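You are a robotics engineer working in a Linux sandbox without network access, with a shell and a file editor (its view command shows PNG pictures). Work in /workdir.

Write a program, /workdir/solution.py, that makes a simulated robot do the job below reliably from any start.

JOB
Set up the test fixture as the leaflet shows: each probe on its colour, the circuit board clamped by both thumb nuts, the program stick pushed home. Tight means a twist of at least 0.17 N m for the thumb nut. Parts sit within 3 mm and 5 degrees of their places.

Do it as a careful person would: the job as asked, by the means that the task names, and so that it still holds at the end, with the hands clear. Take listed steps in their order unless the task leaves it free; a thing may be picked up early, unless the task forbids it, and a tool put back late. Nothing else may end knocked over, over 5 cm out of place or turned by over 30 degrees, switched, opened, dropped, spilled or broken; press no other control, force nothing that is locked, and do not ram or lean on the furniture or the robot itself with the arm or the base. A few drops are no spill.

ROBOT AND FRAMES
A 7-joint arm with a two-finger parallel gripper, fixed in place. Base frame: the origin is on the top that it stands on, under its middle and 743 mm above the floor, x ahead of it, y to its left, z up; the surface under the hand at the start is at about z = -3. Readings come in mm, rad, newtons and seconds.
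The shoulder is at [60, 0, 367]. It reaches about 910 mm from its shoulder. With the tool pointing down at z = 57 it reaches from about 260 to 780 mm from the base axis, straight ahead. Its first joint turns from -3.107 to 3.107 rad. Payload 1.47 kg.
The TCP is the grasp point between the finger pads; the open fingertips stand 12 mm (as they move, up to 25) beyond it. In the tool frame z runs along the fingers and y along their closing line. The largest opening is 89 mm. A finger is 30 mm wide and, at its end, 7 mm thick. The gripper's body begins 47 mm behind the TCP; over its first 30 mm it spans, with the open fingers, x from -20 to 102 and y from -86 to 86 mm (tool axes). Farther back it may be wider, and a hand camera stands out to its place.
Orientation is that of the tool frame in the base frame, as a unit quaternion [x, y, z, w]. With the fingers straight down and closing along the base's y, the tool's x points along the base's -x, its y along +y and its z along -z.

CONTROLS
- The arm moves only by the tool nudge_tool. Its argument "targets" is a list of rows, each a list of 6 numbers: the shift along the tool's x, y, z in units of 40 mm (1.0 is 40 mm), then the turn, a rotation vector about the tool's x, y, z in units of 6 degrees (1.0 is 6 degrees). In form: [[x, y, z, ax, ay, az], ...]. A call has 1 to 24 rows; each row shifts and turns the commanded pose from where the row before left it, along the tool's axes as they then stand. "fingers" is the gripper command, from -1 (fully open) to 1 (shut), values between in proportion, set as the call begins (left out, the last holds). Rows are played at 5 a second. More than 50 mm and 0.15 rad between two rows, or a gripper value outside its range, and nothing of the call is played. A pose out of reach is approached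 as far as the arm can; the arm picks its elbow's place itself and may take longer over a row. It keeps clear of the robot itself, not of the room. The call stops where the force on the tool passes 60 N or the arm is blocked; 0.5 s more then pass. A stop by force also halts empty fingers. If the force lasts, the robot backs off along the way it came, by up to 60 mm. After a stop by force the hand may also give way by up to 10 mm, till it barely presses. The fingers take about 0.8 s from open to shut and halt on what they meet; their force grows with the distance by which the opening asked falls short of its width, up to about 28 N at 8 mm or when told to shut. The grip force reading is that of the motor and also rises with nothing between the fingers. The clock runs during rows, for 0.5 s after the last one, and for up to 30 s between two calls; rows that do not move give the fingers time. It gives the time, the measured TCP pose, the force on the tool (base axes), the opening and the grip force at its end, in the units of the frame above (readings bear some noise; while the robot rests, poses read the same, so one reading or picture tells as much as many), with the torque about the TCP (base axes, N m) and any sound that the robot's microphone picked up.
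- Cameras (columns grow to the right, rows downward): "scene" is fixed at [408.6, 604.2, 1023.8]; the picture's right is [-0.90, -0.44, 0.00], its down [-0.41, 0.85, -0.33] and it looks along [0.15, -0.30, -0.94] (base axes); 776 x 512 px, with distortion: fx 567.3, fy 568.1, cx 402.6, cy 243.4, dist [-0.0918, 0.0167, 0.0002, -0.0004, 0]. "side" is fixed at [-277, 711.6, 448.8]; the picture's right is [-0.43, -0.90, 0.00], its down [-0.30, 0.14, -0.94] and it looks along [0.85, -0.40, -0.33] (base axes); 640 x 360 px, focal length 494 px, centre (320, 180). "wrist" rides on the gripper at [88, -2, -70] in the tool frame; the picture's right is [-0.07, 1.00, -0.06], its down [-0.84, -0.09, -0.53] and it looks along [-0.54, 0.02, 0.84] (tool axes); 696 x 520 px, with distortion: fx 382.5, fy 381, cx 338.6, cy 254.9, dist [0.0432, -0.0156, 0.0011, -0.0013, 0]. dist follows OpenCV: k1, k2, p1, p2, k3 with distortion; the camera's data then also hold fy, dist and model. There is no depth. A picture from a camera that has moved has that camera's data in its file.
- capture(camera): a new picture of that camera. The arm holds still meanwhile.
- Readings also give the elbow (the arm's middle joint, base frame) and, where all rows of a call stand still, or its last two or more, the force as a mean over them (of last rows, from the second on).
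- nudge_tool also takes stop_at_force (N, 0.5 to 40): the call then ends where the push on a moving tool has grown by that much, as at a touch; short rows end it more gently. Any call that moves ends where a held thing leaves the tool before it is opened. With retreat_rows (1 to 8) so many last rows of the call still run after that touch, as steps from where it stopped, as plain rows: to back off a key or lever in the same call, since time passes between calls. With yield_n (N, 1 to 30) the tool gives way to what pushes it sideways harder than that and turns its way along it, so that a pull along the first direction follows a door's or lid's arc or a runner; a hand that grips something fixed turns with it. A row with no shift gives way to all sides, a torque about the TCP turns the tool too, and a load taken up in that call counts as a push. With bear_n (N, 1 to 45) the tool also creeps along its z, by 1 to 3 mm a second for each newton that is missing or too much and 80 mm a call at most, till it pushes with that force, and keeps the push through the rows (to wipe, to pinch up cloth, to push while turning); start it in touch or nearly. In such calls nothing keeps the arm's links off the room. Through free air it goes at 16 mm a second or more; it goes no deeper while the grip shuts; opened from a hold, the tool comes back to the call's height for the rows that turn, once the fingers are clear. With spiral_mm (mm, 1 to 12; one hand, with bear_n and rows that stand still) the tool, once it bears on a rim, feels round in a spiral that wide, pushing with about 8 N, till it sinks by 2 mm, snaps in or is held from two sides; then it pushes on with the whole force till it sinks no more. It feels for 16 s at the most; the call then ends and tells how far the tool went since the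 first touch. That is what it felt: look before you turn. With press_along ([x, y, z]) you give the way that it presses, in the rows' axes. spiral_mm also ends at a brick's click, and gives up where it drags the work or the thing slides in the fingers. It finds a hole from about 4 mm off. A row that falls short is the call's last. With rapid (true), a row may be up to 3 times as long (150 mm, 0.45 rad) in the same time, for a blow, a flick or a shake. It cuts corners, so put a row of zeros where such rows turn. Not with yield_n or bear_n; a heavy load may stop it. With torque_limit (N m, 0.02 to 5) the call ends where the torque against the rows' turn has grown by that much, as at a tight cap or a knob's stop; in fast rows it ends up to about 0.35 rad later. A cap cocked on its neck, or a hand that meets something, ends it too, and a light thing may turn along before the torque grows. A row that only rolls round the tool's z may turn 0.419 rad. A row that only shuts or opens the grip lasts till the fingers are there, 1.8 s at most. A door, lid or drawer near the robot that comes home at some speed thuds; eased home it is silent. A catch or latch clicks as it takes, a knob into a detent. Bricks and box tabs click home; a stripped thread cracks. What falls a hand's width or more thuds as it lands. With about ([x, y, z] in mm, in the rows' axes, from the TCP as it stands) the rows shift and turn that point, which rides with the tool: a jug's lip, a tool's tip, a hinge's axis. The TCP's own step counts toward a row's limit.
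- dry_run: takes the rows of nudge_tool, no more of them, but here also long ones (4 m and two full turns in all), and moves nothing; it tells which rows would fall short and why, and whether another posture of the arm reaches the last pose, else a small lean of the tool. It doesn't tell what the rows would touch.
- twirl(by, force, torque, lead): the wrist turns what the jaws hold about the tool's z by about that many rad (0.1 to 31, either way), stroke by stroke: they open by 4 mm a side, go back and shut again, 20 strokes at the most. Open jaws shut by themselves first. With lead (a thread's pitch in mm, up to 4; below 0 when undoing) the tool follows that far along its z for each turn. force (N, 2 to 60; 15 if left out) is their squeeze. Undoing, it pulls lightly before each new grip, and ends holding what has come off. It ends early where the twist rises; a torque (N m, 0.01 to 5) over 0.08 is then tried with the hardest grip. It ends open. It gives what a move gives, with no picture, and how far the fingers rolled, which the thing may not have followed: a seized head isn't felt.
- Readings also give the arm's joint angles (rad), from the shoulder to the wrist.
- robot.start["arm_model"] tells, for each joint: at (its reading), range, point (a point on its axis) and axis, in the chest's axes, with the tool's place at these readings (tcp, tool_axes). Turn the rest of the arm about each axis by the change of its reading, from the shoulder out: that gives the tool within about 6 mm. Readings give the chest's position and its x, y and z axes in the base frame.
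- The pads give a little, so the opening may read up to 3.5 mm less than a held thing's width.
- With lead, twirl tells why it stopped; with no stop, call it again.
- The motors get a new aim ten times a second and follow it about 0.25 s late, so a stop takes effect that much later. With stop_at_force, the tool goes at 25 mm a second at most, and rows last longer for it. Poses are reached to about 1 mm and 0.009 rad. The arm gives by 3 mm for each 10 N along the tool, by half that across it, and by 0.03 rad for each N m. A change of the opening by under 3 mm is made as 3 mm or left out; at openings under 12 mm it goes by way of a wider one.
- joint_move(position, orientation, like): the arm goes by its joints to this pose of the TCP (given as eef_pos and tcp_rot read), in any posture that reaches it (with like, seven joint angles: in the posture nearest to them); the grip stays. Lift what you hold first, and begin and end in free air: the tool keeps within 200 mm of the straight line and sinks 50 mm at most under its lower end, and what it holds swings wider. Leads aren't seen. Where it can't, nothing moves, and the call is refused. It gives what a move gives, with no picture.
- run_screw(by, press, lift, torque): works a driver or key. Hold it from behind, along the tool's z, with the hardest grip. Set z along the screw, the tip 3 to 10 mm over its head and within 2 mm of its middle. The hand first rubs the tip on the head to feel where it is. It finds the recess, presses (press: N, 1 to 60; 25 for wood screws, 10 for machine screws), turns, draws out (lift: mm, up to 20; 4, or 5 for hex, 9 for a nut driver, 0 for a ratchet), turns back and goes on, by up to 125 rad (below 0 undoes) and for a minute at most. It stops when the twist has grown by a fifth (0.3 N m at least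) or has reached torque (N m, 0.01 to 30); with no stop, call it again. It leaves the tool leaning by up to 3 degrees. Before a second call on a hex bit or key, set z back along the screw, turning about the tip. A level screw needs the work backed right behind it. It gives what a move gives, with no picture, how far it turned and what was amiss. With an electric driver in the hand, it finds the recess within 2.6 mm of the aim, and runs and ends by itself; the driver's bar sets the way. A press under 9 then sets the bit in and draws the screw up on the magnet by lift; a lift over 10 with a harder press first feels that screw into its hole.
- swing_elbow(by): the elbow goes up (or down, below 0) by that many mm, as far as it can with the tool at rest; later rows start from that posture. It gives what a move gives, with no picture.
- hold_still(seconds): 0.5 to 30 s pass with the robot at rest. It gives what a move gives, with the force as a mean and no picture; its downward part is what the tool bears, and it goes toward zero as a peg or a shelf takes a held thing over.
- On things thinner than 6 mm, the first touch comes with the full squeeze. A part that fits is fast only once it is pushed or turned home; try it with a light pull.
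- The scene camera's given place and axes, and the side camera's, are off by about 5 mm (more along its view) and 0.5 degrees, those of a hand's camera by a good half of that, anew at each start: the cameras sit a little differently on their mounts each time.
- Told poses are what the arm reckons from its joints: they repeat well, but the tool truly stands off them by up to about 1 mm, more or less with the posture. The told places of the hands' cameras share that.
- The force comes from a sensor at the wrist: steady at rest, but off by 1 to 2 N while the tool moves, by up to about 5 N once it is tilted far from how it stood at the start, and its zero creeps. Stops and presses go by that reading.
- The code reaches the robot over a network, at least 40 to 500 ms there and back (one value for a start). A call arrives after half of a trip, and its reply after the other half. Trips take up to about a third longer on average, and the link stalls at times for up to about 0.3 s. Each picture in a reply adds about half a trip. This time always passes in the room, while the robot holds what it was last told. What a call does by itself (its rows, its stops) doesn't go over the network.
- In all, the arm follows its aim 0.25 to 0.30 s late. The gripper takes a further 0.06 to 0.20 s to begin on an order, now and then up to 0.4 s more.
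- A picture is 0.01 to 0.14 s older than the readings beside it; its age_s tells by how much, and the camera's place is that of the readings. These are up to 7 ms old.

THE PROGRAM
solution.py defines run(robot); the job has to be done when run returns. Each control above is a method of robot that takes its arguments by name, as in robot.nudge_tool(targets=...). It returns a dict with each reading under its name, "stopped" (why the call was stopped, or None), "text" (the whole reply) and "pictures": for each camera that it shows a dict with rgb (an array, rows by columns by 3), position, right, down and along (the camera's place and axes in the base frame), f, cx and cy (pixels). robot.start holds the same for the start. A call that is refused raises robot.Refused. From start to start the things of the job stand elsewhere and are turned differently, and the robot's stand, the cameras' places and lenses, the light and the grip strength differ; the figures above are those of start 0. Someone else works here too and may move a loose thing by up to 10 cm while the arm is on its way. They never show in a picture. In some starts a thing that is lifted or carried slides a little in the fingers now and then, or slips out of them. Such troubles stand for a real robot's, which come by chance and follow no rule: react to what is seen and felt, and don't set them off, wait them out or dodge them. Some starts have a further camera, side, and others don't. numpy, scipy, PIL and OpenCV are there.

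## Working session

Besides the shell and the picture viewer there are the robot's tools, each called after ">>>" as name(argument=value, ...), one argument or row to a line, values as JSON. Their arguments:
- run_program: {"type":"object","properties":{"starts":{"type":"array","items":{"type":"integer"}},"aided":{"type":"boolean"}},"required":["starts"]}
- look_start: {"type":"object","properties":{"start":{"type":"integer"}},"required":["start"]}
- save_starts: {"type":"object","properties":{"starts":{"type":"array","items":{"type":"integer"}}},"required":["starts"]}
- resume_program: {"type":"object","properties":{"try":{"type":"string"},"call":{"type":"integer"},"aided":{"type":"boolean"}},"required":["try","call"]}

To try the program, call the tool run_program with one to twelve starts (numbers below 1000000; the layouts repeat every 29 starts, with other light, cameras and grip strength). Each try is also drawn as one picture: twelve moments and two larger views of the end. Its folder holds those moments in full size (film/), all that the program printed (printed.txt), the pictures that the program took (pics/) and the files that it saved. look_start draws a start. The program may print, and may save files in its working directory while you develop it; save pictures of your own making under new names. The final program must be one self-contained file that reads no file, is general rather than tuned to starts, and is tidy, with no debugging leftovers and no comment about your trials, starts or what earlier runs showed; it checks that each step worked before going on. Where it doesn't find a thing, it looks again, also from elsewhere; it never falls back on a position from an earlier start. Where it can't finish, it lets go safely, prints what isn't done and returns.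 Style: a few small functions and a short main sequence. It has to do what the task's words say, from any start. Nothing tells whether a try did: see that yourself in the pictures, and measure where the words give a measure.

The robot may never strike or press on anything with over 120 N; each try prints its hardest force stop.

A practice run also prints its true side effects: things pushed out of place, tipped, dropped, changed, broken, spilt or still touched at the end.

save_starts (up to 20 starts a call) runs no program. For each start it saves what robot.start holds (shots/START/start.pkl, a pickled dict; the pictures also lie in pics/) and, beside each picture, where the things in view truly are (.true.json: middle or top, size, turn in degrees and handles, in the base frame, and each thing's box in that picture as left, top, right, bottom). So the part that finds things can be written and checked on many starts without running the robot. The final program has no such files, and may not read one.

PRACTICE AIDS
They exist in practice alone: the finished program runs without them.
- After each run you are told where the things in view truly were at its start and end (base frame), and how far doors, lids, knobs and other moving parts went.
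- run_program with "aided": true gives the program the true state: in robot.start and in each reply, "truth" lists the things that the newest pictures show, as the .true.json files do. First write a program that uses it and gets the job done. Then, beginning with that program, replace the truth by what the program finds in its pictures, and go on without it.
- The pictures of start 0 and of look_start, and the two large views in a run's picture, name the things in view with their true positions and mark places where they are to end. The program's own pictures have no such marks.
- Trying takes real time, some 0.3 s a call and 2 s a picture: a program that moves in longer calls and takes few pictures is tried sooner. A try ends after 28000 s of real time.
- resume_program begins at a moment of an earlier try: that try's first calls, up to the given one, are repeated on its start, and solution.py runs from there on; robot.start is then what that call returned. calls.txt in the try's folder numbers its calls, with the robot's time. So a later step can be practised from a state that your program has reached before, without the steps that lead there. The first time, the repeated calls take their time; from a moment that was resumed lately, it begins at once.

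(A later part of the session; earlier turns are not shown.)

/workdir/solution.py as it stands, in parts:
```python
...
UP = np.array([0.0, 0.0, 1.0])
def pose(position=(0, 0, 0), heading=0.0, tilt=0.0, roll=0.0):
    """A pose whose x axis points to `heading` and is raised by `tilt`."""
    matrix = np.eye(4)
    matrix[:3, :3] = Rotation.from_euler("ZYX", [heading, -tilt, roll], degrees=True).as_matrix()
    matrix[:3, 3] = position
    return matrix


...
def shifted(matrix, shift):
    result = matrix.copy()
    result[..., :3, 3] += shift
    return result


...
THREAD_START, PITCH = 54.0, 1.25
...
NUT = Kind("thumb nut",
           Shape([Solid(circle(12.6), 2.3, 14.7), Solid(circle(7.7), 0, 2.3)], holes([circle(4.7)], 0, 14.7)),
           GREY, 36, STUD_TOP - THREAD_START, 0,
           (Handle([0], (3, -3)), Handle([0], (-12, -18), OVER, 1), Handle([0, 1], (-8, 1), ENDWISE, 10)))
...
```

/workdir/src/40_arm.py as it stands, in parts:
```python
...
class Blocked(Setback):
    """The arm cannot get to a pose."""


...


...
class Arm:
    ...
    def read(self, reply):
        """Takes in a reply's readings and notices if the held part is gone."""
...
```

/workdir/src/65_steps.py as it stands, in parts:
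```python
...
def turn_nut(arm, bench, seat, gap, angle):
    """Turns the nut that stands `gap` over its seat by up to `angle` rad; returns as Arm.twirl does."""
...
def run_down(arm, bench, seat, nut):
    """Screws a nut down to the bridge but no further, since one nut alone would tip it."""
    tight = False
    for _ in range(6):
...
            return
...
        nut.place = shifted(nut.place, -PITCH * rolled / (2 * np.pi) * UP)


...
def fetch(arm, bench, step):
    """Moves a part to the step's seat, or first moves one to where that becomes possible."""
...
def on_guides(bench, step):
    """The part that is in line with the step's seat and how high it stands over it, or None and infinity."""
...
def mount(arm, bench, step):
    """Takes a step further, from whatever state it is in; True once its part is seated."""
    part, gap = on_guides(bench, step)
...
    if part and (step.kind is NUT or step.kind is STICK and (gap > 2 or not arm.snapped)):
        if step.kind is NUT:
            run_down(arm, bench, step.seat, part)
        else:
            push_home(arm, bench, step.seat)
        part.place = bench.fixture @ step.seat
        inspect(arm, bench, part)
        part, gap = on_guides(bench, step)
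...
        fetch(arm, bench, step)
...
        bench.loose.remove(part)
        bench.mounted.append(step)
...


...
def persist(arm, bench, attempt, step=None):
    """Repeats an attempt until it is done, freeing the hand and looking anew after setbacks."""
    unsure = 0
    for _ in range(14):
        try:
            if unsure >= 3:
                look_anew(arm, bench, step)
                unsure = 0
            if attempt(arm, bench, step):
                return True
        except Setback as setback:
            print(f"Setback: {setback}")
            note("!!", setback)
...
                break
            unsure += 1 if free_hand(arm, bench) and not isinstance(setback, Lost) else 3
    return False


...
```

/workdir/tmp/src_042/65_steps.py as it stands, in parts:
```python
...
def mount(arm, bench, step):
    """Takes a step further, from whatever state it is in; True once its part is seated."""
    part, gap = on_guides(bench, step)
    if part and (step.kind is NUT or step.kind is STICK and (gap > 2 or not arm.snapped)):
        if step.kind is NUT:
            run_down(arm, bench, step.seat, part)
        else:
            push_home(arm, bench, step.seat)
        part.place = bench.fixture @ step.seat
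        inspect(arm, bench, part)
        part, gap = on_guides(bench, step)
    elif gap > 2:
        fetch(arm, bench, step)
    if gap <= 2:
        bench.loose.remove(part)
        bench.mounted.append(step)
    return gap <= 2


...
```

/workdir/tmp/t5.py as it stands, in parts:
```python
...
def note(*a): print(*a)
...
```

```bash
cd /workdir && for r in runs/039_* runs/025_*; do echo "## $r"; grep -h "thumb nut" $r/log.txt | tr '|' '\n' | grep -E "twirl|inspect|pull| nut " | tr '\n' '|' | cut -c1-1100; echo; done | head -40
```

```text
## runs/039_start21
[99] == thumb nut 0.22 True 789.10 | pull 0.00 (1.9 -3.4 -6.3) | nut (-0.2 -1 0) 0.40 | twirl 19.02  | nut (-0.2 -1 0) 0.37 | twirl 14.56  | inspect (0.3 0.7 -0.6 0 0 0) 0.50|[107] == thumb nut 3.07 False 981.00 |[110] == thumb nut 0.20 True 1001.30 | pull 0.00 (2.6 -3.9 -9.1) | nut (0.3 0.4 0) 0.47 | twirl 19.20  | nut (-0.1 0 0) 0.44 | twirl 14.38  | inspect (0.1 0.4 0.8 0 0 0) 0.51 | nut (-0.6 0.2 0) 0.45 | twirl 2.13 the twist at the wrist rose to the torqu | nut (-1 -1.1 0) 0.38 | twirl 1.13 the twist at the wrist rose to the torqu | nut (-0.6 -0.1 0) 0.44 | twirl 0.37 the twist at the wrist rose to the torqu | nut (-1.1 -1.3 0) 0.41 | twirl 0.19 the twist at the wrist rose to the torqu|

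## runs/039_start58
[114] == thumb nut 0.21 True 974.10 | pull 0.00 (2.1 0.4 -5) | nut (0.3 0.2 0) 0.48 | twirl 19.02  | nut (0.7 0.2 0) 0.47 | twirl 14.56  | inspect (-0.5 0.6 -0.3 0 0 0) 0.51|[122] == thumb nut 0.21 True 1179.10 | pull 0.00 (6 2.6 -8.6) | nut (0.3 -0.1 0) 0.49 | twirl 19.20  | nut (0.6 -0.4 0) 0.46 | twirl 14.38  | inspect (-0.4 0.8 0.6 0 0 0) 0.53 | nut (0 -0.9 0) 0.46 | twirl 2.55 the twist at the wrist rose to the torqu | nut (0.3 -0.3 0) 0.47 | twirl 0.72 the twist at the wrist rose to the torqu | nut (0.6 -1.1 0) 0.48 | twirl 0.02 the twist at the wrist rose to the torqu|

## runs/039_start61
[96] == thumb nut 0.21 True 866.10 | pull 0.00 (4.6 -1.7 -4.5) | nut (0 0.2 0) 0.48 | twirl 19.02  | nut (0.5 -0.5 0) 0.47 | twirl 14.56  | inspect (-0.1 0.5 0 0 0 0) 0.54|[104] == thumb nut 0.23 True 1074.60 | pull 0.10 (2.1 3.4 -8.3) | nut (0 0.3 0) 0.56 | twirl 19.20  | nut (0.1 -0.5 0) 0.51 | twirl 14.38  | inspect (0.2 0.8 0.4 0 0 0) 0.55 | nut (-0.2 -0.9 0) 0.51 | twirl 1.87 the twist at the wrist rose to the torqu | nut (0.1 -0.9 0) 0.47 | twirl 0.65 the twist at the wrist rose to the torqu | nut (0 -0.4 0) 0.52 | twirl 0.00 the twist at the wrist rose to the torqu|

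## runs/039_start62
[102] == thumb nut 0.21 True 777.80 | pull 0.00 (4.3 0.4 -6.7) | nut (0 -0.8 0) 0.45 | twirl 19.02  | nut (0.7 -1.4 0) 0.40 | twirl 14.56  | inspect (-0.3 1.4 -0.1 0 0 0) 0.52 |[110] == thumb nut 0.23 True 975.20 | pull 0.20 (2.9 2.5 -8) | nut (0.6 -0.4 0) 0.52 | twirl 19.20  | nut (0.3 -0.6 0) 0.50 | twirl 14.38  | inspect (0.3 2.2 -0.2 0 0 0) 0.56 | nut (0.2 0.6 0) 0.49 | twirl 1.87 the twist at the wrist rose to the torqu | nut (-0.1 0 0) 0.40 | twirl 0.65 the twist at the wrist rose to the torqu | nut (0.7 0.5 0) 0.50 | twirl 0.02 the twist at the wrist rose to the torqu|

## runs/039_start63
[120] == thumb nut 0.20 True 1050.50 | pull -0.10 (4.3 1.6 -6.2) | nut (0.2 0.8 0) 0.52 | twirl 19.02  | nut (0.8 1.3 0) 0.48 | twirl 14.56  | inspect (-0.9 -0.5 0 0 0 0) 0.48 |[128] == thumb nut 0.32 True 1250.20 | pull -0.10 (3.2 3.3 -7.7) | nut (0 0.3 0) 0.56 | twirl 19.20  | nut (0.4 0.3 0) 0.52 | twirl 14.38  | inspect (-0.6 0.9 1 0 0 0) 0.54 | nut (-0.6 0.6 0) 0.51 | twirl 1.87 the twist at the wrist rose to the torqu | nut (-0.7 0.3 0) 0.47 | twirl 0.52 the twist at the wrist rose to the torqu | nut (0 0.8 0) 0.54 | twirl 0.00 the twist at the wrist rose to the torqu|

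## runs/039_start65
[99] == thumb nut 0.23 True 871.90 | pull 0.00 (5.4 0 -8.3) | nut (0.4 0.1 0) 0.50 | twirl 19.02  | nut (0.3 -0.2 0) 0.50 | twirl 14.56  | inspect (0.4 0.2 -0.7 0 0 0) 0.53|[107] == thumb nut 0.21 True 1076.90 | pull 0.00 (3.2 0.8 -8) | nut (0.1 -0.1 0) 0.57 | twirl 19.20  | nut (0 0.1 0) 0.50 | twirl 14.38  | inspect (-0.5 -0.2 1.3 0 0 0) 0.58 | nut (-0.3 0 0) 0.55 | twirl 1.87 the twist at the wrist rose to the torqu | nut (0.3 -0.3 0) 0.51 | twirl 0.65 the twist at the wrist rose to the torqu | nut (0.2 0.1 0) 0.54 | twirl 0.02 the twist at the wrist rose to the torqu|

## runs/039_start67
[108] == thumb nut 0.22 True 951.20 | pull 0.10 (3.4 1.5 -10.4) | nut (0.7 -0.2 0) 0.51 | twirl 18.50  | nut (0.1 0.1 0) 0.50 | twirl 15.08  | inspect (0.4 1 0 0 0 0) 0.59 |[116] == thumb nut 0.26 True 1149.70 | pull 0.10 (4.3 1 -5.7) | nut (-0.3 0.4 0) 0.53 | twirl 19.20  | nut (0 -0.1 0) 0.51 | twirl 14.38  | inspect (-0.3 -0.2 -0.3 0 0 0) 0.54 | nut (-0.2 -0.4 0) 0.50 | twirl 1.85 the twist at the wrist rose to the torqu | nut (-2.6 -3.7 0) 0.50 | twirl 0.45 the twist at the wrist rose to the torqu | nut (-6.2 -0.3 0) 0.50 | twirl 0.02 the twist at the wrist rose to the torqu|

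## runs/039_start82
[99] == thumb nut 0.29 True 738.20 | pull 0.10 (2 -2.4 -8.7) | nut (0.1 -0.1 0) 0.59 | twirl 19.20  | nut (-0.5 -0.1 0) 0.55 | twirl 14.38  | inspect (-0.6 0.6 0 0 0 0) 0.60|[107] == thumb nut 0.20 True 933.40 | pull 0.20 (1.3 -3.3 -6) | nut (-0.9 -0.4 0) 0.57 | twirl 19.20  | nut (-0.9 -0.6 0) 0.55 | twirl 14.38  | inspect (-0.9 -0.6 0.1 0 0 0) 0.57 | nut (0.1 -0.2 0) 0.52 | twirl 1.89 the twist at the wrist rose to the torqu | nut (0.4 1 0) 0.56 | twirl 1.01 the twist at the wrist rose to the torqu | nut (0.1 0.1 0) 0.52 | twirl 0.02 the twist at the wrist rose to the torqu|

## runs/025_start19
[96] == thumb nut 0.22 True 823.80 | pull 0.10 (3 1.8 -7.1) | nut (0.3 0.1 0) 0.47 | twirl 19.02  | nut (0.9 -0.4 0) 0.41 | twirl 14.56  | inspect (-0.1 1.3 -0.6 0 0 0) 0.48 |[104] == thumb nut 0.20 True 1065.10 | pull 0.00 (2.9 1.9 -8.8) | nut (0.5 -0.3 0) 0.50 | twirl 19.20  | nut (1.1 -1.3 0) 0.47 | twirl 14.38  | inspect (-0.8 1.4 0.9 0 0 0) 0.51 | nut (0.1 0.9 0) 0.49 | twirl 1.85 the twist at the wrist rose to the torqu | nut (0.1 -0.1 0) 0.44 | twirl 0.63 the twist at the wrist rose to the torqu | nut (0.1 1.1 0) 0.49 | twirl 0.02 the twist at the wrist rose to the torqu|

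## runs/025_start21

## runs/025_start22
[102] == thumb nut 0.28 True 830.10 | pull 0.00 (6.1 1 -5) | nut (-0.1 0.2 0) 0.48 | twirl 19.02  | nut (-0.1 0 0) 0.45 | twirl 14.56  | inspect (-0.3 0.1 1 0 0 0) 0.50|[110] == thumb nut 0.22 True 1016.80 | pull 0.10 (2.9 0.9 -7.7) | nut (-0.1 -0.1 0) 0.54 | twirl 19.20  | nut (0 -1.2 0) 0.51 | twirl 14.38  | inspect (0.2 1.7 0.3 0 0 0) 0.54 | nut (0.1 0.3 0) 0.49 | twirl 1.87 the twist at the wrist rose to the torqu | nut (-0.4 0.2 0) 0.47 | twirl 0.65 the twist at the wrist rose to the torqu | nut (-0.1 0.6 0) 0.49 | twirl 0.02 the twist at the wrist rose to the torqu|

## runs/025_start26
[118] == thumb nut 0.22 True 930.60 | pull -0.20 (4.4 0.2 -5.5) | nut (0.2 0.5 0) 0.47 | twirl 19.02  | nut (0.1 -0.2 0) 0.44 | twirl 14.56  | inspect (-0.4 0.2 0.5 0 0 0) 0.48|[126] == thumb nut 0.20 True 1134.70 |[128] !! the thumb nut is not where it was seen |[144] == thumb nut 0.20 True 1205.50 | pull 0.00 (4.8 1.2 -10.5) | nut (0.2 -0.2 0) 0.49 | twirl 19.20  | nut (0.1 0.2 0) 0.46 | twirl 14.38  | inspect (0.1 0.8 0.3 0 0 0) 0.49 | nut (0 -0.2 0) 0.47 | twirl 1.83 the twist at the wrist rose to the torqu | nut (-0.1 0.4 0) 0.45 | twirl 0.73 the twist at the wrist rose to the torqu | nut (0.7 -1 0) 0.47 | twirl 0.00 the twist at the wrist rose to the torqu|

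## runs/025_start27
[101] == thumb nut 0.19 True 828.40 | pull 0.10 (5.3 -0.3 -6.3) | nut (0.5 -0.1 0) 0.49 | twirl 19.20  | nut (0.2 -1.2 0) 0.49 | twirl 14.38  | inspect (-0.8 1.3 1 0 0 0) 0.54 |[109] == thumb nut 0.20 True 1019.90 | pull 0.10 (3.8 1 -10.3) | nut (0.6 -0.9 0) 0.53 | twirl 19.20  | nut (0.1 -1.2 0) 0.50 | twirl 14.38  | inspect (0 1.3 0.1 0 0 0) 0.56 | nut (-0.2 -0.8 0) 0.47 | twirl 1.87 the twist at the wrist rose to the torqu | nut (-0.6 -0.9 0) 0.45 | twirl 0.82 the twist at the wrist rose to the torqu | nut (0 -0.9 0) 0.47 | twirl 0.02 the twist at the wrist rose to the torqu|

## runs/025_start49
[100] == thumb nut 0.24 True 773.20 | pull 0.00 (6.7 -0.8 -6.4) | nut (0.1 0 0) 0.49 | twirl 19.02  | nut (0.5 -0.6 0) 0.44 | twirl 14.56  | inspect (0 0.7 0.5 0 0 0) 0.48|[108] == thumb nut 0.24 True 977.90 | pull 0.10 (6.5 -1.4 -7.8) | nut (0.7 -0.1 0) 0.51 | twirl 19.20  | nut (0.8 -0.1 0) 0.50 | twirl 14.38  | inspect (0.1 0.8 -0.2 0 0 0) 0.53 | nut (0.4 -0.6 0) 0.48 | twirl 1.87 the twist at the wrist rose to the torqu | nut (0.3 -0.6 0) 0.49 | twirl 0.65 the twist at the wrist rose to the torqu | nut (0.7 -1.2 0) 0.51 | twirl 0.02 the twist at the wrist rose to the torqu|
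```

```bash
cd /workdir && diff -rq src tmp/src_042; python - <<'E'
import re
def sub(f,a,b):
    s=open(f).read()
    if b in s and a not in s: print('already',f); return
    assert s.count(a)==1,(f,a,s.count(a))
    open(f,'w').write(s.replace(a,b))
f='src/40_arm.py'
if 'class Jammed' not in open(f).read():
    sub(f,'''    """The arm cannot get to a pose."""
''','''    """The arm cannot get to a pose."""


class Jammed(Setback):
    """A part goes no further, and trying again would only force it."""
''')
f='src/65_steps.py'
sub(f,'''    for _ in range(6):
        if (gap := (nut.place - bench.fixture @ seat)[2, 3]) > 0.35:
            rolled, _ = turn_nut(arm, bench, seat, gap, (gap - 0.2) / PITCH * 2 * np.pi)
            nut.place = shifted(nut.place, -PITCH * rolled / (2 * np.pi) * UP)
''','''    tight = False
    for _ in range(6):
        gap = (nut.place - bench.fixture @ seat)[2, 3]
        if tight and gap > 3:
            raise Jammed("the thumb nut came tight above its seat")
        if tight or gap < 0.35:
            return
        rolled, tight = turn_nut(arm, bench, seat, gap, (gap - 0.2) / PITCH * 2 * np.pi)
        nut.place = shifted(nut.place, -PITCH * rolled / (2 * np.pi) * UP)
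''')
sub(f,'''    part, gap = on_guides(bench, step)
    if part and (step.kind''','''    part, gap = on_guides(bench, step)
    slack = 4 if step.kind is NUT else 2        # a nut's counted turns tell its height better than pictures do
    if part and (step.kind''')
sub(f,'''    elif gap > 2:
        fetch(arm, bench, step)
    if gap <= 2:
        bench.loose.remove(part)
        bench.mounted.append(step)
    return gap <= 2
''','''    elif gap > slack:
        fetch(arm, bench, step)
    if gap <= slack:
        bench.loose.remove(part)
        bench.mounted.append(step)
    return gap <= slack
''')
sub(f,'''            note("!!", setback)
''','''            note("!!", setback)
            if isinstance(setback, Jammed):
                break
''')
E
diff -r src tmp/src_042; python dev/final.py; wc -l solution.py
```

```text
diff -r src/40_arm.py tmp/src_042/40_arm.py
21,24d20
< class Jammed(Setback):
<     """A part goes no further, and trying again would only force it."""
< 
< 
diff -r src/65_steps.py tmp/src_042/65_steps.py
46d45
<     tight = False
48,54c47,49
<         gap = (nut.place - bench.fixture @ seat)[2, 3]
<         if tight and gap > 3:
<             raise Jammed("the thumb nut came tight above its seat")
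<         if tight or gap < 0.35:
<             return
<         rolled, tight = turn_nut(arm, bench, seat, gap, (gap - 0.2) / PITCH * 2 * np.pi)
<         nut.place = shifted(nut.place, -PITCH * rolled / (2 * np.pi) * UP)
---
>         if (gap := (nut.place - bench.fixture @ seat)[2, 3]) > 0.35:
>             rolled, _ = turn_nut(arm, bench, seat, gap, (gap - 0.2) / PITCH * 2 * np.pi)
>             nut.place = shifted(nut.place, -PITCH * rolled / (2 * np.pi) * UP)
118d112
<     slack = 4 if step.kind is NUT else 2        # a nut's counted turns tell its height better than pictures do
127c121
<     elif gap > slack:
---
>     elif gap > 2:
129c123
<     if gap <= slack:
---
>     if gap <= 2:
132c126
<     return gap <= slack
---
>     return gap <= 2
194,195d187
<             if isinstance(setback, Jammed):
<                 break
unused ['run']
unused methods []
1893 lines; long: []
no doc: ['shifted', 'unit', 'wrap', 'heading_of', 'circle', 'rectangle', 'tip_corners', 'Part', 'is_upright', 'let_go', 'run', 'width', 'turns', 'smooth', 'field', 'project', 'misfit', 'cells', 'index', 'height', 'rows', 'go', 'rise', 'open_to', 'joint_move', 'layer', 'place_in', 'misfit', 'evidence', 'edges', 'parts', 'terrain', 'misfit', 'rank']
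longest: [(19, 'update'), (21, 'take'), (22, 'plans'), (23, 'calibrate'), (24, 'handle_grips'), (24, 'refine')]
[]
1893 solution.py
```

```bash
cd /workdir && cp solution.py tmp/final_044.py && rm -rf tmp/src_044 && cp -r src tmp/src_044 && df -h /workdir | tail -1
```

```text
/dev/vda        252G   16G   66G  20% /
```

>>> run_program(
  starts=[1046,1053,1054,1055,1056,1057,1058,1059,1060,1061,1062],
)

```text
start 1046: the program ran to its end; ended at 1290 s after 846 calls; force stops 0; side effects: none; picture: runs/044_start1046/film.png
truly, at the start (base frame, mm): red probe middle [660.0, 175.0, 23.0], turned 51.0 degrees; yellow probe middle [664.0, 225.0, 23.0], turned -97.0 degrees; blue probe middle [792.0, 139.0, 21.0], turned -6.0 degrees; blue probe middle [756.0, 219.0, 23.0], turned 105.0 degrees; red probe middle [706.0, 172.0, 23.0], turned -10.0 degrees; yellow probe middle [752.0, 169.0, 23.0], turned -179.0 degrees; locating pin middle [710.0, 222.0, 27.0], turned 123.0 degrees; locating pin middle [802.0, 216.0, 27.0], turned -43.0 degrees; spacer sleeve middle [558.0, 206.0, 13.0], turned 80.0 degrees; spacer sleeve middle [414.0, 262.0, 13.0], turned -2.0 degrees; carrier plate middle [719.0, 41.0, 20.0], turned -17.0 degrees; circuit board middle [249.0, 38.0, 24.0], turned -62.0 degrees; clamp bridge middle [264.0, 152.0, 19.0], turned -7.0 degrees; thumb nut middle [387.0, 283.0, 13.0], turned 18.0 degrees; thumb nut middle [367.0, 217.0, 13.0], turned 22.0 degrees; program stick middle [299.0, 106.0, 12.0], turned 172.0 degrees
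truly, at the end (base frame, mm): red probe middle [483.0, 75.0, 33.0], turned 42.0 degrees; yellow probe middle [480.0, 45.0, 33.0], turned -85.0 degrees; blue probe middle [511.0, 72.0, 33.0], turned -6.0 degrees; blue probe middle [452.0, 48.0, 33.0], turned 97.0 degrees; red probe middle [508.0, 43.0, 33.0], turned -20.0 degrees; yellow probe middle [455.0, 77.0, 33.0], turned 167.0 degrees; locating pin middle [531.0, 75.0, 37.0], turned 88.0 degrees; locating pin middle [435.0, 55.0, 37.0], turned -84.0 degrees; spacer sleeve middle [549.0, 54.0, 36.0], turned 32.0 degrees; spacer sleeve middle [413.0, 66.0, 36.0], turned 1.0 degrees; carrier plate middle [482.0, 60.0, 46.0], turned 175.0 degrees; circuit board middle [482.0, 60.0, 55.0], turned 174.0 degrees; clamp bridge middle [481.0, 60.0, 63.0], turned -5.0 degrees; thumb nut middle [414.0, 66.0, 83.0], turned 26.0 degrees; thumb nut middle [549.0, 54.0, 83.0], turned 111.0 degrees; program stick middle [424.0, 118.0, 42.0], turned -5.0 degrees
The fixture is set up.

start 1053: the program ran to its end; ended at 1995 s after 1130 calls; force stops 0; side effects: pressed on wally- with the arm or base; picture: runs/044_start1053/film.png
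truly, at the start (base frame, mm): red probe middle [393.0, -131.0, 29.0], turned -105.0 degrees; yellow probe middle [461.0, -131.0, 29.0], turned -12.0 degrees; blue probe middle [424.0, -97.0, 29.0], turned -125.0 degrees; blue probe middle [399.0, -199.0, 29.0], turned 58.0 degrees; red probe middle [430.0, -165.0, 29.0], turned -173.0 degrees; yellow probe middle [362.0, -165.0, 29.0], turned 48.0 degrees; locating pin middle [388.0, -244.0, 32.0], turned 13.0 degrees; locating pin middle [331.0, -199.0, 33.0], turned -121.0 degrees; spacer sleeve middle [619.0, 88.0, 18.0], turned -43.0 degrees; spacer sleeve middle [447.0, 265.0, 8.0], turned 48.0 degrees; carrier plate middle [283.0, -55.0, 26.0], turned 16.0 degrees; circuit board middle [575.0, 292.0, 30.0], turned -92.0 degrees; clamp bridge middle [660.0, 239.0, 24.0], turned -117.0 degrees; thumb nut middle [637.0, 29.0, 19.0], turned 143.0 degrees; thumb nut middle [671.0, 152.0, 19.0], turned -10.0 degrees; program stick middle [730.0, 143.0, 17.0], turned -60.0 degrees
truly, at the end (base frame, mm): red probe middle [410.0, 96.0, 39.0], turned -56.0 degrees; yellow probe middle [470.0, 116.0, 39.0], turned 47.0 degrees; blue probe middle [432.0, 75.0, 39.0], turned -34.0 degrees; blue probe middle [448.0, 137.0, 39.0], turned 158.0 degrees; red probe middle [451.0, 95.0, 39.0], turned -136.0 degrees; yellow probe middle [429.0, 116.0, 39.0], turned 160.0 degrees; locating pin middle [465.0, 146.0, 43.0], turned 72.0 degrees; locating pin middle [421.0, 58.0, 43.0], turned -141.0 degrees; spacer sleeve middle [394.0, 56.0, 42.0], turned -44.0 degrees; spacer sleeve middle [487.0, 156.0, 42.0], turned 131.0 degrees; carrier plate middle [440.0, 106.0, 52.0], turned 47.0 degrees; circuit board middle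 [440.0, 106.0, 60.0], turned 47.0 degrees; clamp bridge middle [440.0, 106.0, 69.0], turned -133.0 degrees; thumb nut middle [394.0, 56.0, 89.0], turned -99.0 degrees; thumb nut middle [487.0, 156.0, 89.0], turned 41.0 degrees; program stick middle [521.0, 115.0, 48.0], turned -132.0 degrees
Setback: there is no clear way for the arm
Setback: there is no clear way for the arm
Setback: there is no clear way for the arm
Setback: there is no clear way for the arm
Setback: there is no clear way for the arm
Setback: there is no clear way for the arm
Setback: the program stick slipped out of the fingers
The fixture is set up.

start 1054: the program ran to its end; ended at 1522 s after 876 calls; force stops 0; side effects: none; picture: runs/044_start1054/film.png
truly, at the start (base frame, mm): red probe middle [662.0, 191.0, 24.0], turned -113.0 degrees; yellow probe middle [708.0, 189.0, 24.0], turned -144.0 degrees; blue probe middle [797.0, 133.0, 24.0], turned 45.0 degrees; blue probe middle [754.0, 186.0, 24.0], turned -101.0 degrees; red probe middle [705.0, 139.0, 24.0], turned 175.0 degrees; yellow probe middle [751.0, 136.0, 24.0], turned -156.0 degrees; locating pin middle [800.0, 183.0, 28.0], turned -158.0 degrees; locating pin middle [659.0, 141.0, 28.0], turned 177.0 degrees; spacer sleeve middle [509.0, -80.0, 3.0], turned -8.0 degrees; spacer sleeve middle [468.0, 224.0, 14.0], turned -140.0 degrees; carrier plate middle [721.0, 0.0, 21.0], turned 178.0 degrees; circuit board middle [250.0, 20.0, 25.0], turned 177.0 degrees; clamp bridge middle [299.0, 119.0, 20.0], turned -165.0 degrees; thumb nut middle [465.0, 186.0, 14.0], turned 152.0 degrees; thumb nut middle [371.0, 226.0, 14.0], turned -166.0 degrees; program stick middle [298.0, 184.0, 13.0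], turned 133.0 degrees
truly, at the end (base frame, mm): red probe middle [513.0, 11.0, 34.0], turned -133.0 degrees; yellow probe middle [485.0, 14.0, 34.0], turned -126.0 degrees; blue probe middle [515.0, 41.0, 34.0], turned 56.0 degrees; blue probe middle [458.0, 15.0, 34.0], turned 131.0 degrees; red probe middle [487.0, 43.0, 34.0], turned 168.0 degrees; yellow probe middle [459.0, 45.0, 34.0], turned -165.0 degrees; locating pin middle [440.0, 22.0, 38.0], turned 165.0 degrees; locating pin middle [535.0, 44.0, 38.0], turned -132.0 degrees; spacer sleeve middle [418.0, 32.0, 38.0], turned 42.0 degrees; spacer sleeve middle [554.0, 24.0, 38.0], turned 122.0 degrees; carrier plate middle [487.0, 28.0, 47.0], turned 176.0 degrees; circuit board middle [486.0, 28.0, 56.0], turned 176.0 degrees; clamp bridge middle [487.0, 28.0, 64.0], turned 176.0 degrees; thumb nut middle [418.0, 33.0, 85.0], turned 167.0 degrees; thumb nut middle [554.0, 24.0, 85.0], turned -86.0 degrees; program stick middle [427.0, 85.0, 44.0], turned -4.0 degrees
The fixture is set up.

start 1055: the program ran to its end; ended at 1602 s after 989 calls; force stops 0; side effects: locator on the floor; picture: runs/044_start1055/film.png
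truly, at the start (base frame, mm): red probe middle [689.0, 115.0, 24.0], turned -27.0 degrees; yellow probe middle [826.0, 147.0, 26.0], turned -156.0 degrees; blue probe middle [780.0, 145.0, 26.0], turned 106.0 degrees; blue probe middle [734.0, 143.0, 26.0], turned 37.0 degrees; red probe middle [686.0, 191.0, 26.0], turned 167.0 degrees; yellow probe middle [732.0, 193.0, 26.0], turned -106.0 degrees; locating pin middle [771.0, 221.0, 28.0], turned -31.0 degrees; locating pin middle [823.0, 197.0, 30.0], turned 178.0 degrees; spacer sleeve middle [543.0, -85.0, 4.0], turned 131.0 degrees; spacer sleeve middle [475.0, 180.0, 16.0], turned 162.0 degrees; carrier plate middle [765.0, 7.0, 23.0], turned 15.0 degrees; circuit board middle [293.0, -22.0, 27.0], turned -177.0 degrees; clamp bridge middle [290.0, 68.0, 22.0], turned 163.0 degrees; thumb nut middle [511.0, 207.0, 16.0], turned 177.0 degrees; thumb nut middle [408.0, 151.0, 16.0], turned 84.0 degrees; program stick middle [390.0, 13.0, 15.0], turned 22.0 degrees
truly, at the end (base frame, mm): red probe middle [527.0, 26.0, 36.0], turned -41.0 degrees; yellow probe middle [499.0, 24.0, 36.0], turned -162.0 degrees; blue probe middle [555.0, 27.0, 36.0], turned 121.0 degrees; blue probe middle [500.0, -5.0, 36.0], turned -50.0 degrees; red probe middle [557.0, -3.0, 36.0], turned 154.0 degrees; yellow probe middle [528.0, -4.0, 36.0], turned -84.0 degrees; locating pin middle [1129.0, 1170.0, -737.0], turned 163.0 degrees; locating pin middle [574.0, 32.0, 40.0], turned 128.0 degrees; spacer sleeve middle [543.0, -85.0, 4.0], turned 131.0 degrees; spacer sleeve middle [475.0, 180.0, 16.0], turned 162.0 degrees; carrier plate middle [765.0, 7.0, 23.0], turned 15.0 degrees; circuit board middle [293.0, -22.0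, 27.0], turned -177.0 degrees; clamp bridge middle [290.0, 68.0, 22.0], turned 163.0 degrees; thumb nut middle [511.0, 207.0, 16.0], turned 177.0 degrees; thumb nut middle [408.0, 151.0, 16.0], turned 84.0 degrees; program stick middle [390.0, 13.0, 15.0], turned 22.0 degrees
Setback: the locating pin did not come up freely
Setback: the locating pin is not where it was seen
Setback: no locating pin was found that the hand can take
Setback: no locating pin was found that the hand can take
Setback: the hand met something on its way down
Setback: the locating pin is not where it was seen
Setback: the locating pin lies otherwise than planned for
Setback: the locating pin did not come up freely
Setback: the locating pin lies otherwise than planned for
Setback: no locating pin was found that the hand can take
Setback: the locating pin lies otherwise than planned for
Setback: the locating pin did not come up freely
Setback: the locating pin lies otherwise than planned for
Setback: the locating pin is not where it was seen
Setback: the locating pin lies otherwise than planned for
Not done: fit a locating pin, fit a spacer sleeve, fit a spacer sleeve, fit a carrier plate, fit a circuit board, fit a clamp bridge, fit a thumb nut, fit a thumb nut, tighten the thumb nuts, push the program stick home

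start 1056: the program ran to its end; ended at 1365 s after 874 calls; force stops 0; side effects: none; picture: runs/044_start1056/film.png
truly, at the start (base frame, mm): red probe middle [548.0, 533.0, 25.0], turned 41.0 degrees; yellow probe middle [616.0, 528.0, 25.0], turned 136.0 degrees; blue probe middle [582.0, 565.0, 25.0], turned 40.0 degrees; blue probe middle [606.0, 489.0, 25.0], turned 143.0 degrees; red probe middle [549.0, 465.0, 25.0], turned 144.0 degrees; yellow probe middle [481.0, 470.0, 25.0], turned 90.0 degrees; locating pin middle [515.0, 434.0, 29.0], turned 116.0 degrees; locating pin middle [515.0, 502.0, 29.0], turned -67.0 degrees; spacer sleeve middle [318.0, 339.0, 14.0], turned 2.0 degrees; spacer sleeve middle [474.0, 133.0, 14.0], turned -106.0 degrees; carrier plate middle [660.0, 380.0, 22.0], turned -131.0 degrees; circuit board middle [322.0, 53.0, 26.0], turned -137.0 degrees; clamp bridge middle [256.0, 111.0, 20.0], turned 42.0 degrees; thumb nut middle [339.0, 329.0, 15.0], turned -168.0 degrees; thumb nut middle [279.0, 287.0, 15.0], turned -154.0 degrees; program stick middle [271.0, 224.0, 13.0], turned -96.0 degrees
truly, at the end (base frame, mm): red probe middle [467.0, 240.0, 35.0], turned 31.0 degrees; yellow probe middle [447.0, 221.0, 35.0], turned -2.0 degrees; blue probe middle [488.0, 260.0, 35.0], turned 20.0 degrees; blue probe middle [467.0, 199.0, 35.0], turned -15.0 degrees; red probe middle [508.0, 237.0, 35.0], turned 123.0 degrees; yellow probe middle [488.0, 218.0, 35.0], turned -57.0 degrees; locating pin middle [500.0, 275.0, 39.0], turned -173.0 degrees; locating pin middle [450.0, 191.0, 39.0], turned -38.0 degrees; spacer sleeve middle [428.0, 183.0, 38.0], turned 42.0 degrees; carrier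 plate middle [478.0, 228.0, 48.0], turned -137.0 degrees; circuit board middle [478.0, 228.0, 56.0], turned -137.0 degrees; clamp bridge middle [479.0, 229.0, 65.0], turned 43.0 degrees; thumb nut middle [428.0, 183.0, 85.0], turned -178.0 degrees; thumb nut middle [527.0, 276.0, 85.0], turned -66.0 degrees; program stick middle [396.0, 225.0, 44.0], turned 43.0 degrees; fixture base middle [469.0, 239.0, 48.0], turned -137.0 degrees
The fixture is set up.

start 1057: the program ran to its end; ended at 1674 s after 881 calls; force stops 0; side effects: none; picture: runs/044_start1057/film.png
truly, at the start (base frame, mm): red probe middle [773.0, 254.0, 29.0], turned -64.0 degrees; yellow probe middle [727.0, 254.0, 29.0], turned 157.0 degrees; blue probe middle [774.0, 204.0, 29.0], turned 88.0 degrees; blue probe middle [609.0, 267.0, 27.0], turned 33.0 degrees; red probe middle [681.0, 254.0, 29.0], turned 117.0 degrees; yellow probe middle [682.0, 204.0, 29.0], turned -105.0 degrees; locating pin middle [728.0, 204.0, 33.0], turned -127.0 degrees; locating pin middle [636.0, 204.0, 33.0], turned -160.0 degrees; spacer sleeve middle [525.0, 286.0, 18.0], turned 147.0 degrees; spacer sleeve middle [387.0, 281.0, 18.0], turned 151.0 degrees; carrier plate middle [708.0, 69.0, 26.0], turned 31.0 degrees; circuit board middle [235.0, 58.0, 30.0], turned -180.0 degrees; clamp bridge middle [265.0, 193.0, 24.0], turned 169.0 degrees; thumb nut middle [355.0, 238.0, 19.0], turned 7.0 degrees; thumb nut middle [289.0, 251.0, 19.0], turned 87.0 degrees; program stick middle [247.0, 271.0, 17.0], turned -138.0 degrees
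truly, at the end (base frame, mm): red probe middle [468.0, 95.0, 39.0], turned -75.0 degrees; yellow probe middle [440.0, 95.0, 39.0], turned 136.0 degrees; blue probe middle [496.0, 94.0, 39.0], turned 87.0 degrees; blue probe middle [440.0, 65.0, 39.0], turned 37.0 degrees; red probe middle [496.0, 64.0, 39.0], turned 109.0 degrees; yellow probe middle [468.0, 65.0, 39.0], turned -83.0 degrees; locating pin middle [422.0, 72.0, 43.0], turned 77.0 degrees; locating pin middle [516.0, 99.0, 43.0], turned 161.0 degrees; spacer sleeve middle [400.0, 80.0, 42.0], turned 106.0 degrees; spacer sleeve middle [536.0, 79.0, 42.0], turned 92.0 degrees; carrier plate middle [468.0, 80.0, 52.0], turned 180.0 degrees; circuit board middle [468.0, 80.0, 60.0], turned 180.0 degrees; clamp bridge middle [468.0, 79.0, 69.0], turned 0.0 degrees; thumb nut middle [536.0, 79.0, 89.0], turned 141.0 degrees; thumb nut middle [400.0, 80.0, 89.0], turned -20.0 degrees; program stick middle [406.0, 133.0, 48.0], turned 0.0 degrees
The fixture is set up.

start 1058: the program ran to its end; ended at 1381 s after 888 calls; force stops 0; side effects: none; picture: runs/044_start1058/film.png
truly, at the start (base frame, mm): red probe middle [753.0, 109.0, 20.0], turned -74.0 degrees; yellow probe middle [708.0, 114.0, 20.0], turned -103.0 degrees; blue probe middle [712.0, 164.0, 20.0], turned -150.0 degrees; blue probe middle [804.0, 155.0, 20.0], turned -81.0 degrees; red probe middle [799.0, 105.0, 20.0], turned 21.0 degrees; yellow probe middle [658.0, 97.0, 19.0], turned -99.0 degrees; locating pin middle [667.0, 168.0, 24.0], turned 174.0 degrees; locating pin middle [758.0, 159.0, 24.0], turned 176.0 degrees; spacer sleeve middle [362.0, 106.0, 9.0], turned -45.0 degrees; spacer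 sleeve middle [292.0, -44.0, 9.0], turned 23.0 degrees; carrier plate middle [721.0, -24.0, 17.0], turned 145.0 degrees; circuit board middle [248.0, 13.0, 21.0], turned 174.0 degrees; clamp bridge middle [257.0, 102.0, 15.0], turned -6.0 degrees; thumb nut middle [440.0, 214.0, 10.0], turned -153.0 degrees; thumb nut middle [393.0, 202.0, 10.0], turned 42.0 degrees; program stick middle [297.0, 155.0, 8.0], turned -70.0 degrees
truly, at the end (base frame, mm): red probe middle [511.0, -6.0, 30.0], turned -84.0 degrees; yellow probe middle [458.0, 30.0, 30.0], turned -123.0 degrees; blue probe middle [455.0, 0.0, 30.0], turned -149.0 degrees; blue probe middle [514.0, 24.0, 30.0], turned -80.0 degrees; red probe middle [486.0, 27.0, 30.0], turned 21.0 degrees; yellow probe middle [482.0, -3.0, 30.0], turned -76.0 degrees; locating pin middle [534.0, 27.0, 34.0], turned -135.0 degrees; locating pin middle [438.0, 8.0, 34.0], turned -79.0 degrees; spacer sleeve middle [552.0, 5.0, 33.0], turned -66.0 degrees; spacer sleeve middle [416.0, 18.0, 33.0], turned -67.0 degrees; carrier plate middle [484.0, 11.0, 43.0], turned 175.0 degrees; circuit board middle [484.0, 12.0, 51.0], turned 175.0 degrees; clamp bridge middle [484.0, 11.0, 60.0], turned -6.0 degrees; thumb nut middle [552.0, 5.0, 80.0], turned -62.0 degrees; thumb nut middle [416.0, 19.0, 80.0], turned 49.0 degrees; program stick middle [427.0, 71.0, 39.0], turned -5.0 degrees
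The fixture is set up.

start 1059: the program ran to its end; ended at 1534 s after 867 calls; force stops 0; side effects: none; picture: runs/044_start1059/film.png
truly, at the start (base frame, mm): red probe middle [794.0, 197.0, 25.0], turned -10.0 degrees; yellow probe middle [744.0, 151.0, 25.0], turned 129.0 degrees; blue probe middle [702.0, 204.0, 25.0], turned -111.0 degrees; blue probe middle [652.0, 158.0, 25.0], turned -38.0 degrees; red probe middle [698.0, 154.0, 25.0], turned -32.0 degrees; yellow probe middle [656.0, 208.0, 25.0], turned -90.0 degrees; locating pin middle [748.0, 201.0, 30.0], turned -76.0 degrees; locating pin middle [790.0, 147.0, 30.0], turned 117.0 degrees; spacer sleeve middle [409.0, 259.0, 15.0], turned 33.0 degrees; spacer sleeve middle [500.0, 252.0, 15.0], turned 50.0 degrees; carrier plate middle [709.0, 13.0, 23.0], turned -177.0 degrees; circuit board middle [228.0, 50.0, 26.0], turned -10.0 degrees; clamp bridge middle [246.0, 144.0, 21.0], turned -4.0 degrees; thumb nut middle [447.0, 203.0, 16.0], turned 119.0 degrees; thumb nut middle [356.0, 229.0, 16.0], turned 63.0 degrees; program stick middle [310.0, 222.0, 14.0], turned 14.0 degrees
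truly, at the end (base frame, mm): red probe middle [477.0, 63.0, 35.0], turned -22.0 degrees; yellow probe middle [449.0, 65.0, 35.0], turned 126.0 degrees; blue probe middle [506.0, 61.0, 35.0], turned -119.0 degrees; blue probe middle [447.0, 35.0, 35.0], turned -25.0 degrees; red probe middle [503.0, 31.0, 35.0], turned -41.0 degrees; yellow probe middle [475.0, 33.0, 35.0], turned -76.0 degrees; locating pin middle [526.0, 63.0, 40.0], turned 154.0 degrees; locating pin middle [430.0, 43.0, 40.0], turned 83.0 degrees; spacer sleeve middle [409.0, 53.0, 39.0], turned -16.0 degrees; spacer sleeve middle [544.0, 42.0, 39.0], turned -3.0 degrees; carrier plate middle [477.0, 48.0, 48.0], turned 175.0 degrees; circuit board middle [476.0, 49.0, 57.0], turned 175.0 degrees; clamp bridge middle [477.0, 48.0, 65.0], turned -5.0 degrees; thumb nut middle [408.0, 54.0, 86.0], turned 43.0 degrees; thumb nut middle [544.0, 43.0, 86.0], turned 146.0 degrees; program stick middle [419.0, 106.0, 45.0], turned -6.0 degrees
The fixture is set up.

start 1060: the program ran to its end; ended at 1344 s after 902 calls; force stops 0; side effects: none; picture: runs/044_start1060/film.png
truly, at the start (base frame, mm): red probe middle [691.0, 180.0, 22.0], turned -114.0 degrees; yellow probe middle [689.0, 230.0, 22.0], turned 133.0 degrees; blue probe middle [620.0, 225.0, 22.0], turned -144.0 degrees; blue probe middle [737.0, 182.0, 22.0], turned -117.0 degrees; red probe middle [781.0, 234.0, 22.0], turned -145.0 degrees; yellow probe middle [645.0, 178.0, 22.0], turned -171.0 degrees; locating pin middle [783.0, 184.0, 26.0], turned -9.0 degrees; locating pin middle [735.0, 232.0, 26.0], turned -31.0 degrees; spacer sleeve middle [495.0, 229.0, 12.0], turned -35.0 degrees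; spacer sleeve middle [439.0, 249.0, 12.0], turned -75.0 degrees; carrier plate middle [724.0, 51.0, 19.0], turned -176.0 degrees; circuit board middle [251.0, 14.0, 23.0], turned -177.0 degrees; clamp bridge middle [247.0, 104.0, 18.0], turned -26.0 degrees; thumb nut middle [394.0, 188.0, 12.0], turned 171.0 degrees; thumb nut middle [345.0, 100.0, 12.0], turned 116.0 degrees; program stick middle [330.0, 163.0, 11.0], turned 68.0 degrees
truly, at the end (base frame, mm): red probe middle [514.0, 34.0, 32.0], turned -124.0 degrees; yellow probe middle [486.0, 32.0, 32.0], turned -26.0 degrees; blue probe middle [458.0, 31.0, 32.0], turned -132.0 degrees; blue probe middle [513.0, 64.0, 32.0], turned -105.0 degrees; red probe middle [485.0, 62.0, 32.0], turned -154.0 degrees; yellow probe middle [456.0, 61.0, 32.0], turned 176.0 degrees; locating pin middle [440.0, 36.0, 36.0], turned -38.0 degrees; locating pin middle [533.0, 69.0, 36.0], turned -159.0 degrees; spacer sleeve middle [417.0, 43.0, 35.0], turned -74.0 degrees; spacer sleeve middle [553.0, 50.0, 35.0], turned -128.0 degrees; carrier plate middle [486.0, 47.0, 45.0], turned -177.0 degrees; circuit board middle [486.0, 47.0, 54.0], turned -177.0 degrees; clamp bridge middle [485.0, 47.0, 62.0], turned 3.0 degrees; thumb nut middle [553.0, 50.0, 82.0], turned -97.0 degrees; thumb nut middle [417.0, 44.0, 82.0], turned 140.0 degrees; program stick middle [421.0, 97.0, 41.0], turned 3.0 degrees
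The fixture is set up.

start 1061: the program ran to its end; ended at 1402 s after 871 calls; force stops 0; side effects: none; picture: runs/044_start1061/film.png
truly, at the start (base frame, mm): red probe middle [791.0, 241.0, 25.0], turned -100.0 degrees; yellow probe middle [745.0, 240.0, 25.0], turned -179.0 degrees; blue probe middle [699.0, 239.0, 25.0], turned -179.0 degrees; blue probe middle [701.0, 189.0, 25.0], turned -179.0 degrees; red probe middle [793.0, 191.0, 25.0], turned -176.0 degrees; yellow probe middle [747.0, 190.0, 25.0], turned -179.0 degrees; locating pin middle [653.0, 238.0, 29.0], turned -71.0 degrees; locating pin middle [655.0, 188.0, 29.0], turned 26.0 degrees; spacer sleeve middle [305.0, 84.0, 14.0], turned 42.0 degrees; spacer sleeve middle [403.0, -10.0, 14.0], turned -174.0 degrees; carrier plate middle [729.0, 55.0, 22.0], turned 163.0 degrees; circuit board middle [257.0, 33.0, 26.0], turned -179.0 degrees; clamp bridge middle [302.0, 193.0, 20.0], turned -97.0 degrees; thumb nut middle [417.0, 250.0, 15.0], turned 63.0 degrees; thumb nut middle [399.0, 209.0, 15.0], turned -72.0 degrees; program stick middle [360.0, 174.0, 13.0], turned 46.0 degrees
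truly, at the end (base frame, mm): red probe middle [490.0, 75.0, 35.0], turned -110.0 degrees; yellow probe middle [462.0, 75.0, 35.0], turned 172.0 degrees; blue probe middle [519.0, 76.0, 35.0], turned -177.0 degrees; blue probe middle [463.0, 45.0, 35.0], turned 134.0 degrees; red probe middle [520.0, 46.0, 35.0], turned 173.0 degrees; yellow probe middle [491.0, 45.0, 35.0], turned 72.0 degrees; locating pin middle [539.0, 80.0, 39.0], turned -20.0 degrees; locating pin middle [445.0, 50.0, 39.0], turned -2.0 degrees; spacer sleeve middle [559.0, 62.0, 38.0], turned -53.0 degrees; spacer sleeve middle [423.0, 59.0, 38.0], turned 82.0 degrees; carrier plate middle [491.0, 60.0, 48.0], turned -178.0 degrees; circuit board middle [491.0, 60.0, 56.0], turned -179.0 degrees; clamp bridge middle [492.0, 60.0, 65.0], turned -179.0 degrees; thumb nut middle [559.0, 62.0, 85.0], turned 165.0 degrees; thumb nut middle [423.0, 59.0, 85.0], turned -57.0 degrees; program stick middle [428.0, 112.0, 44.0], turned 2.0 degrees
The fixture is set up.

start 1062: the program ran to its end; ended at 1365 s after 841 calls; force stops 0; side effects: none; picture: runs/044_start1062/film.png
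truly, at the start (base frame, mm): red probe middle [658.0, 257.0, 26.0], turned 164.0 degrees; yellow probe middle [708.0, 211.0, 26.0], turned 107.0 degrees; blue probe middle [754.0, 215.0, 26.0], turned 140.0 degrees; blue probe middle [795.0, 269.0, 26.0], turned -64.0 degrees; red probe middle [799.0, 219.0, 26.0], turned -175.0 degrees; yellow probe middle [704.0, 261.0, 26.0], turned 84.0 degrees; locating pin middle [749.0, 290.0, 28.0], turned 83.0 degrees; locating pin middle [662.0, 207.0, 30.0], turned -90.0 degrees; spacer sleeve middle [401.0, -11.0, 16.0], turned 127.0 degrees; spacer sleeve middle [536.0, 267.0, 16.0], turned 52.0 degrees; carrier plate middle [742.0, 74.0, 23.0], turned 161.0 degrees; circuit board middle [274.0, 30.0, 27.0], turned -175.0 degrees; clamp bridge middle [272.0, 122.0, 22.0], turned 0.0 degrees; thumb nut middle [384.0, 173.0, 16.0], turned -118.0 degrees; thumb nut middle [329.0, 241.0, 16.0], turned 54.0 degrees; program stick middle [304.0, 199.0, 15.0], turned 121.0 degrees
truly, at the end (base frame, mm): red probe middle [534.0, 59.0, 36.0], turned 145.0 degrees; yellow probe middle [476.0, 85.0, 36.0], turned 98.0 degrees; blue probe middle [479.0, 54.0, 36.0], turned 140.0 degrees; blue probe middle [532.0, 88.0, 36.0], turned -42.0 degrees; red probe middle [504.0, 87.0, 36.0], turned -175.0 degrees; yellow probe middle [507.0, 57.0, 36.0], turned 105.0 degrees; locating pin middle [461.0, 59.0, 40.0], turned 41.0 degrees; locating pin middle [552.0, 94.0, 40.0], turned -120.0 degrees; spacer sleeve middle [437.0, 66.0, 40.0], turned 149.0 degrees; spacer sleeve middle [573.0, 77.0, 40.0], turned 12.0 degrees; carrier plate middle [505.0, 72.0, 49.0], turned -175.0 degrees; circuit board middle [506.0, 71.0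, 58.0], turned -176.0 degrees; clamp bridge middle [505.0, 71.0, 66.0], turned 5.0 degrees; thumb nut middle [573.0, 77.0, 87.0], turned -17.0 degrees; thumb nut middle [438.0, 66.0, 86.0], turned 52.0 degrees; program stick middle [440.0, 120.0, 46.0], turned 4.0 degrees
The fixture is set up.
```

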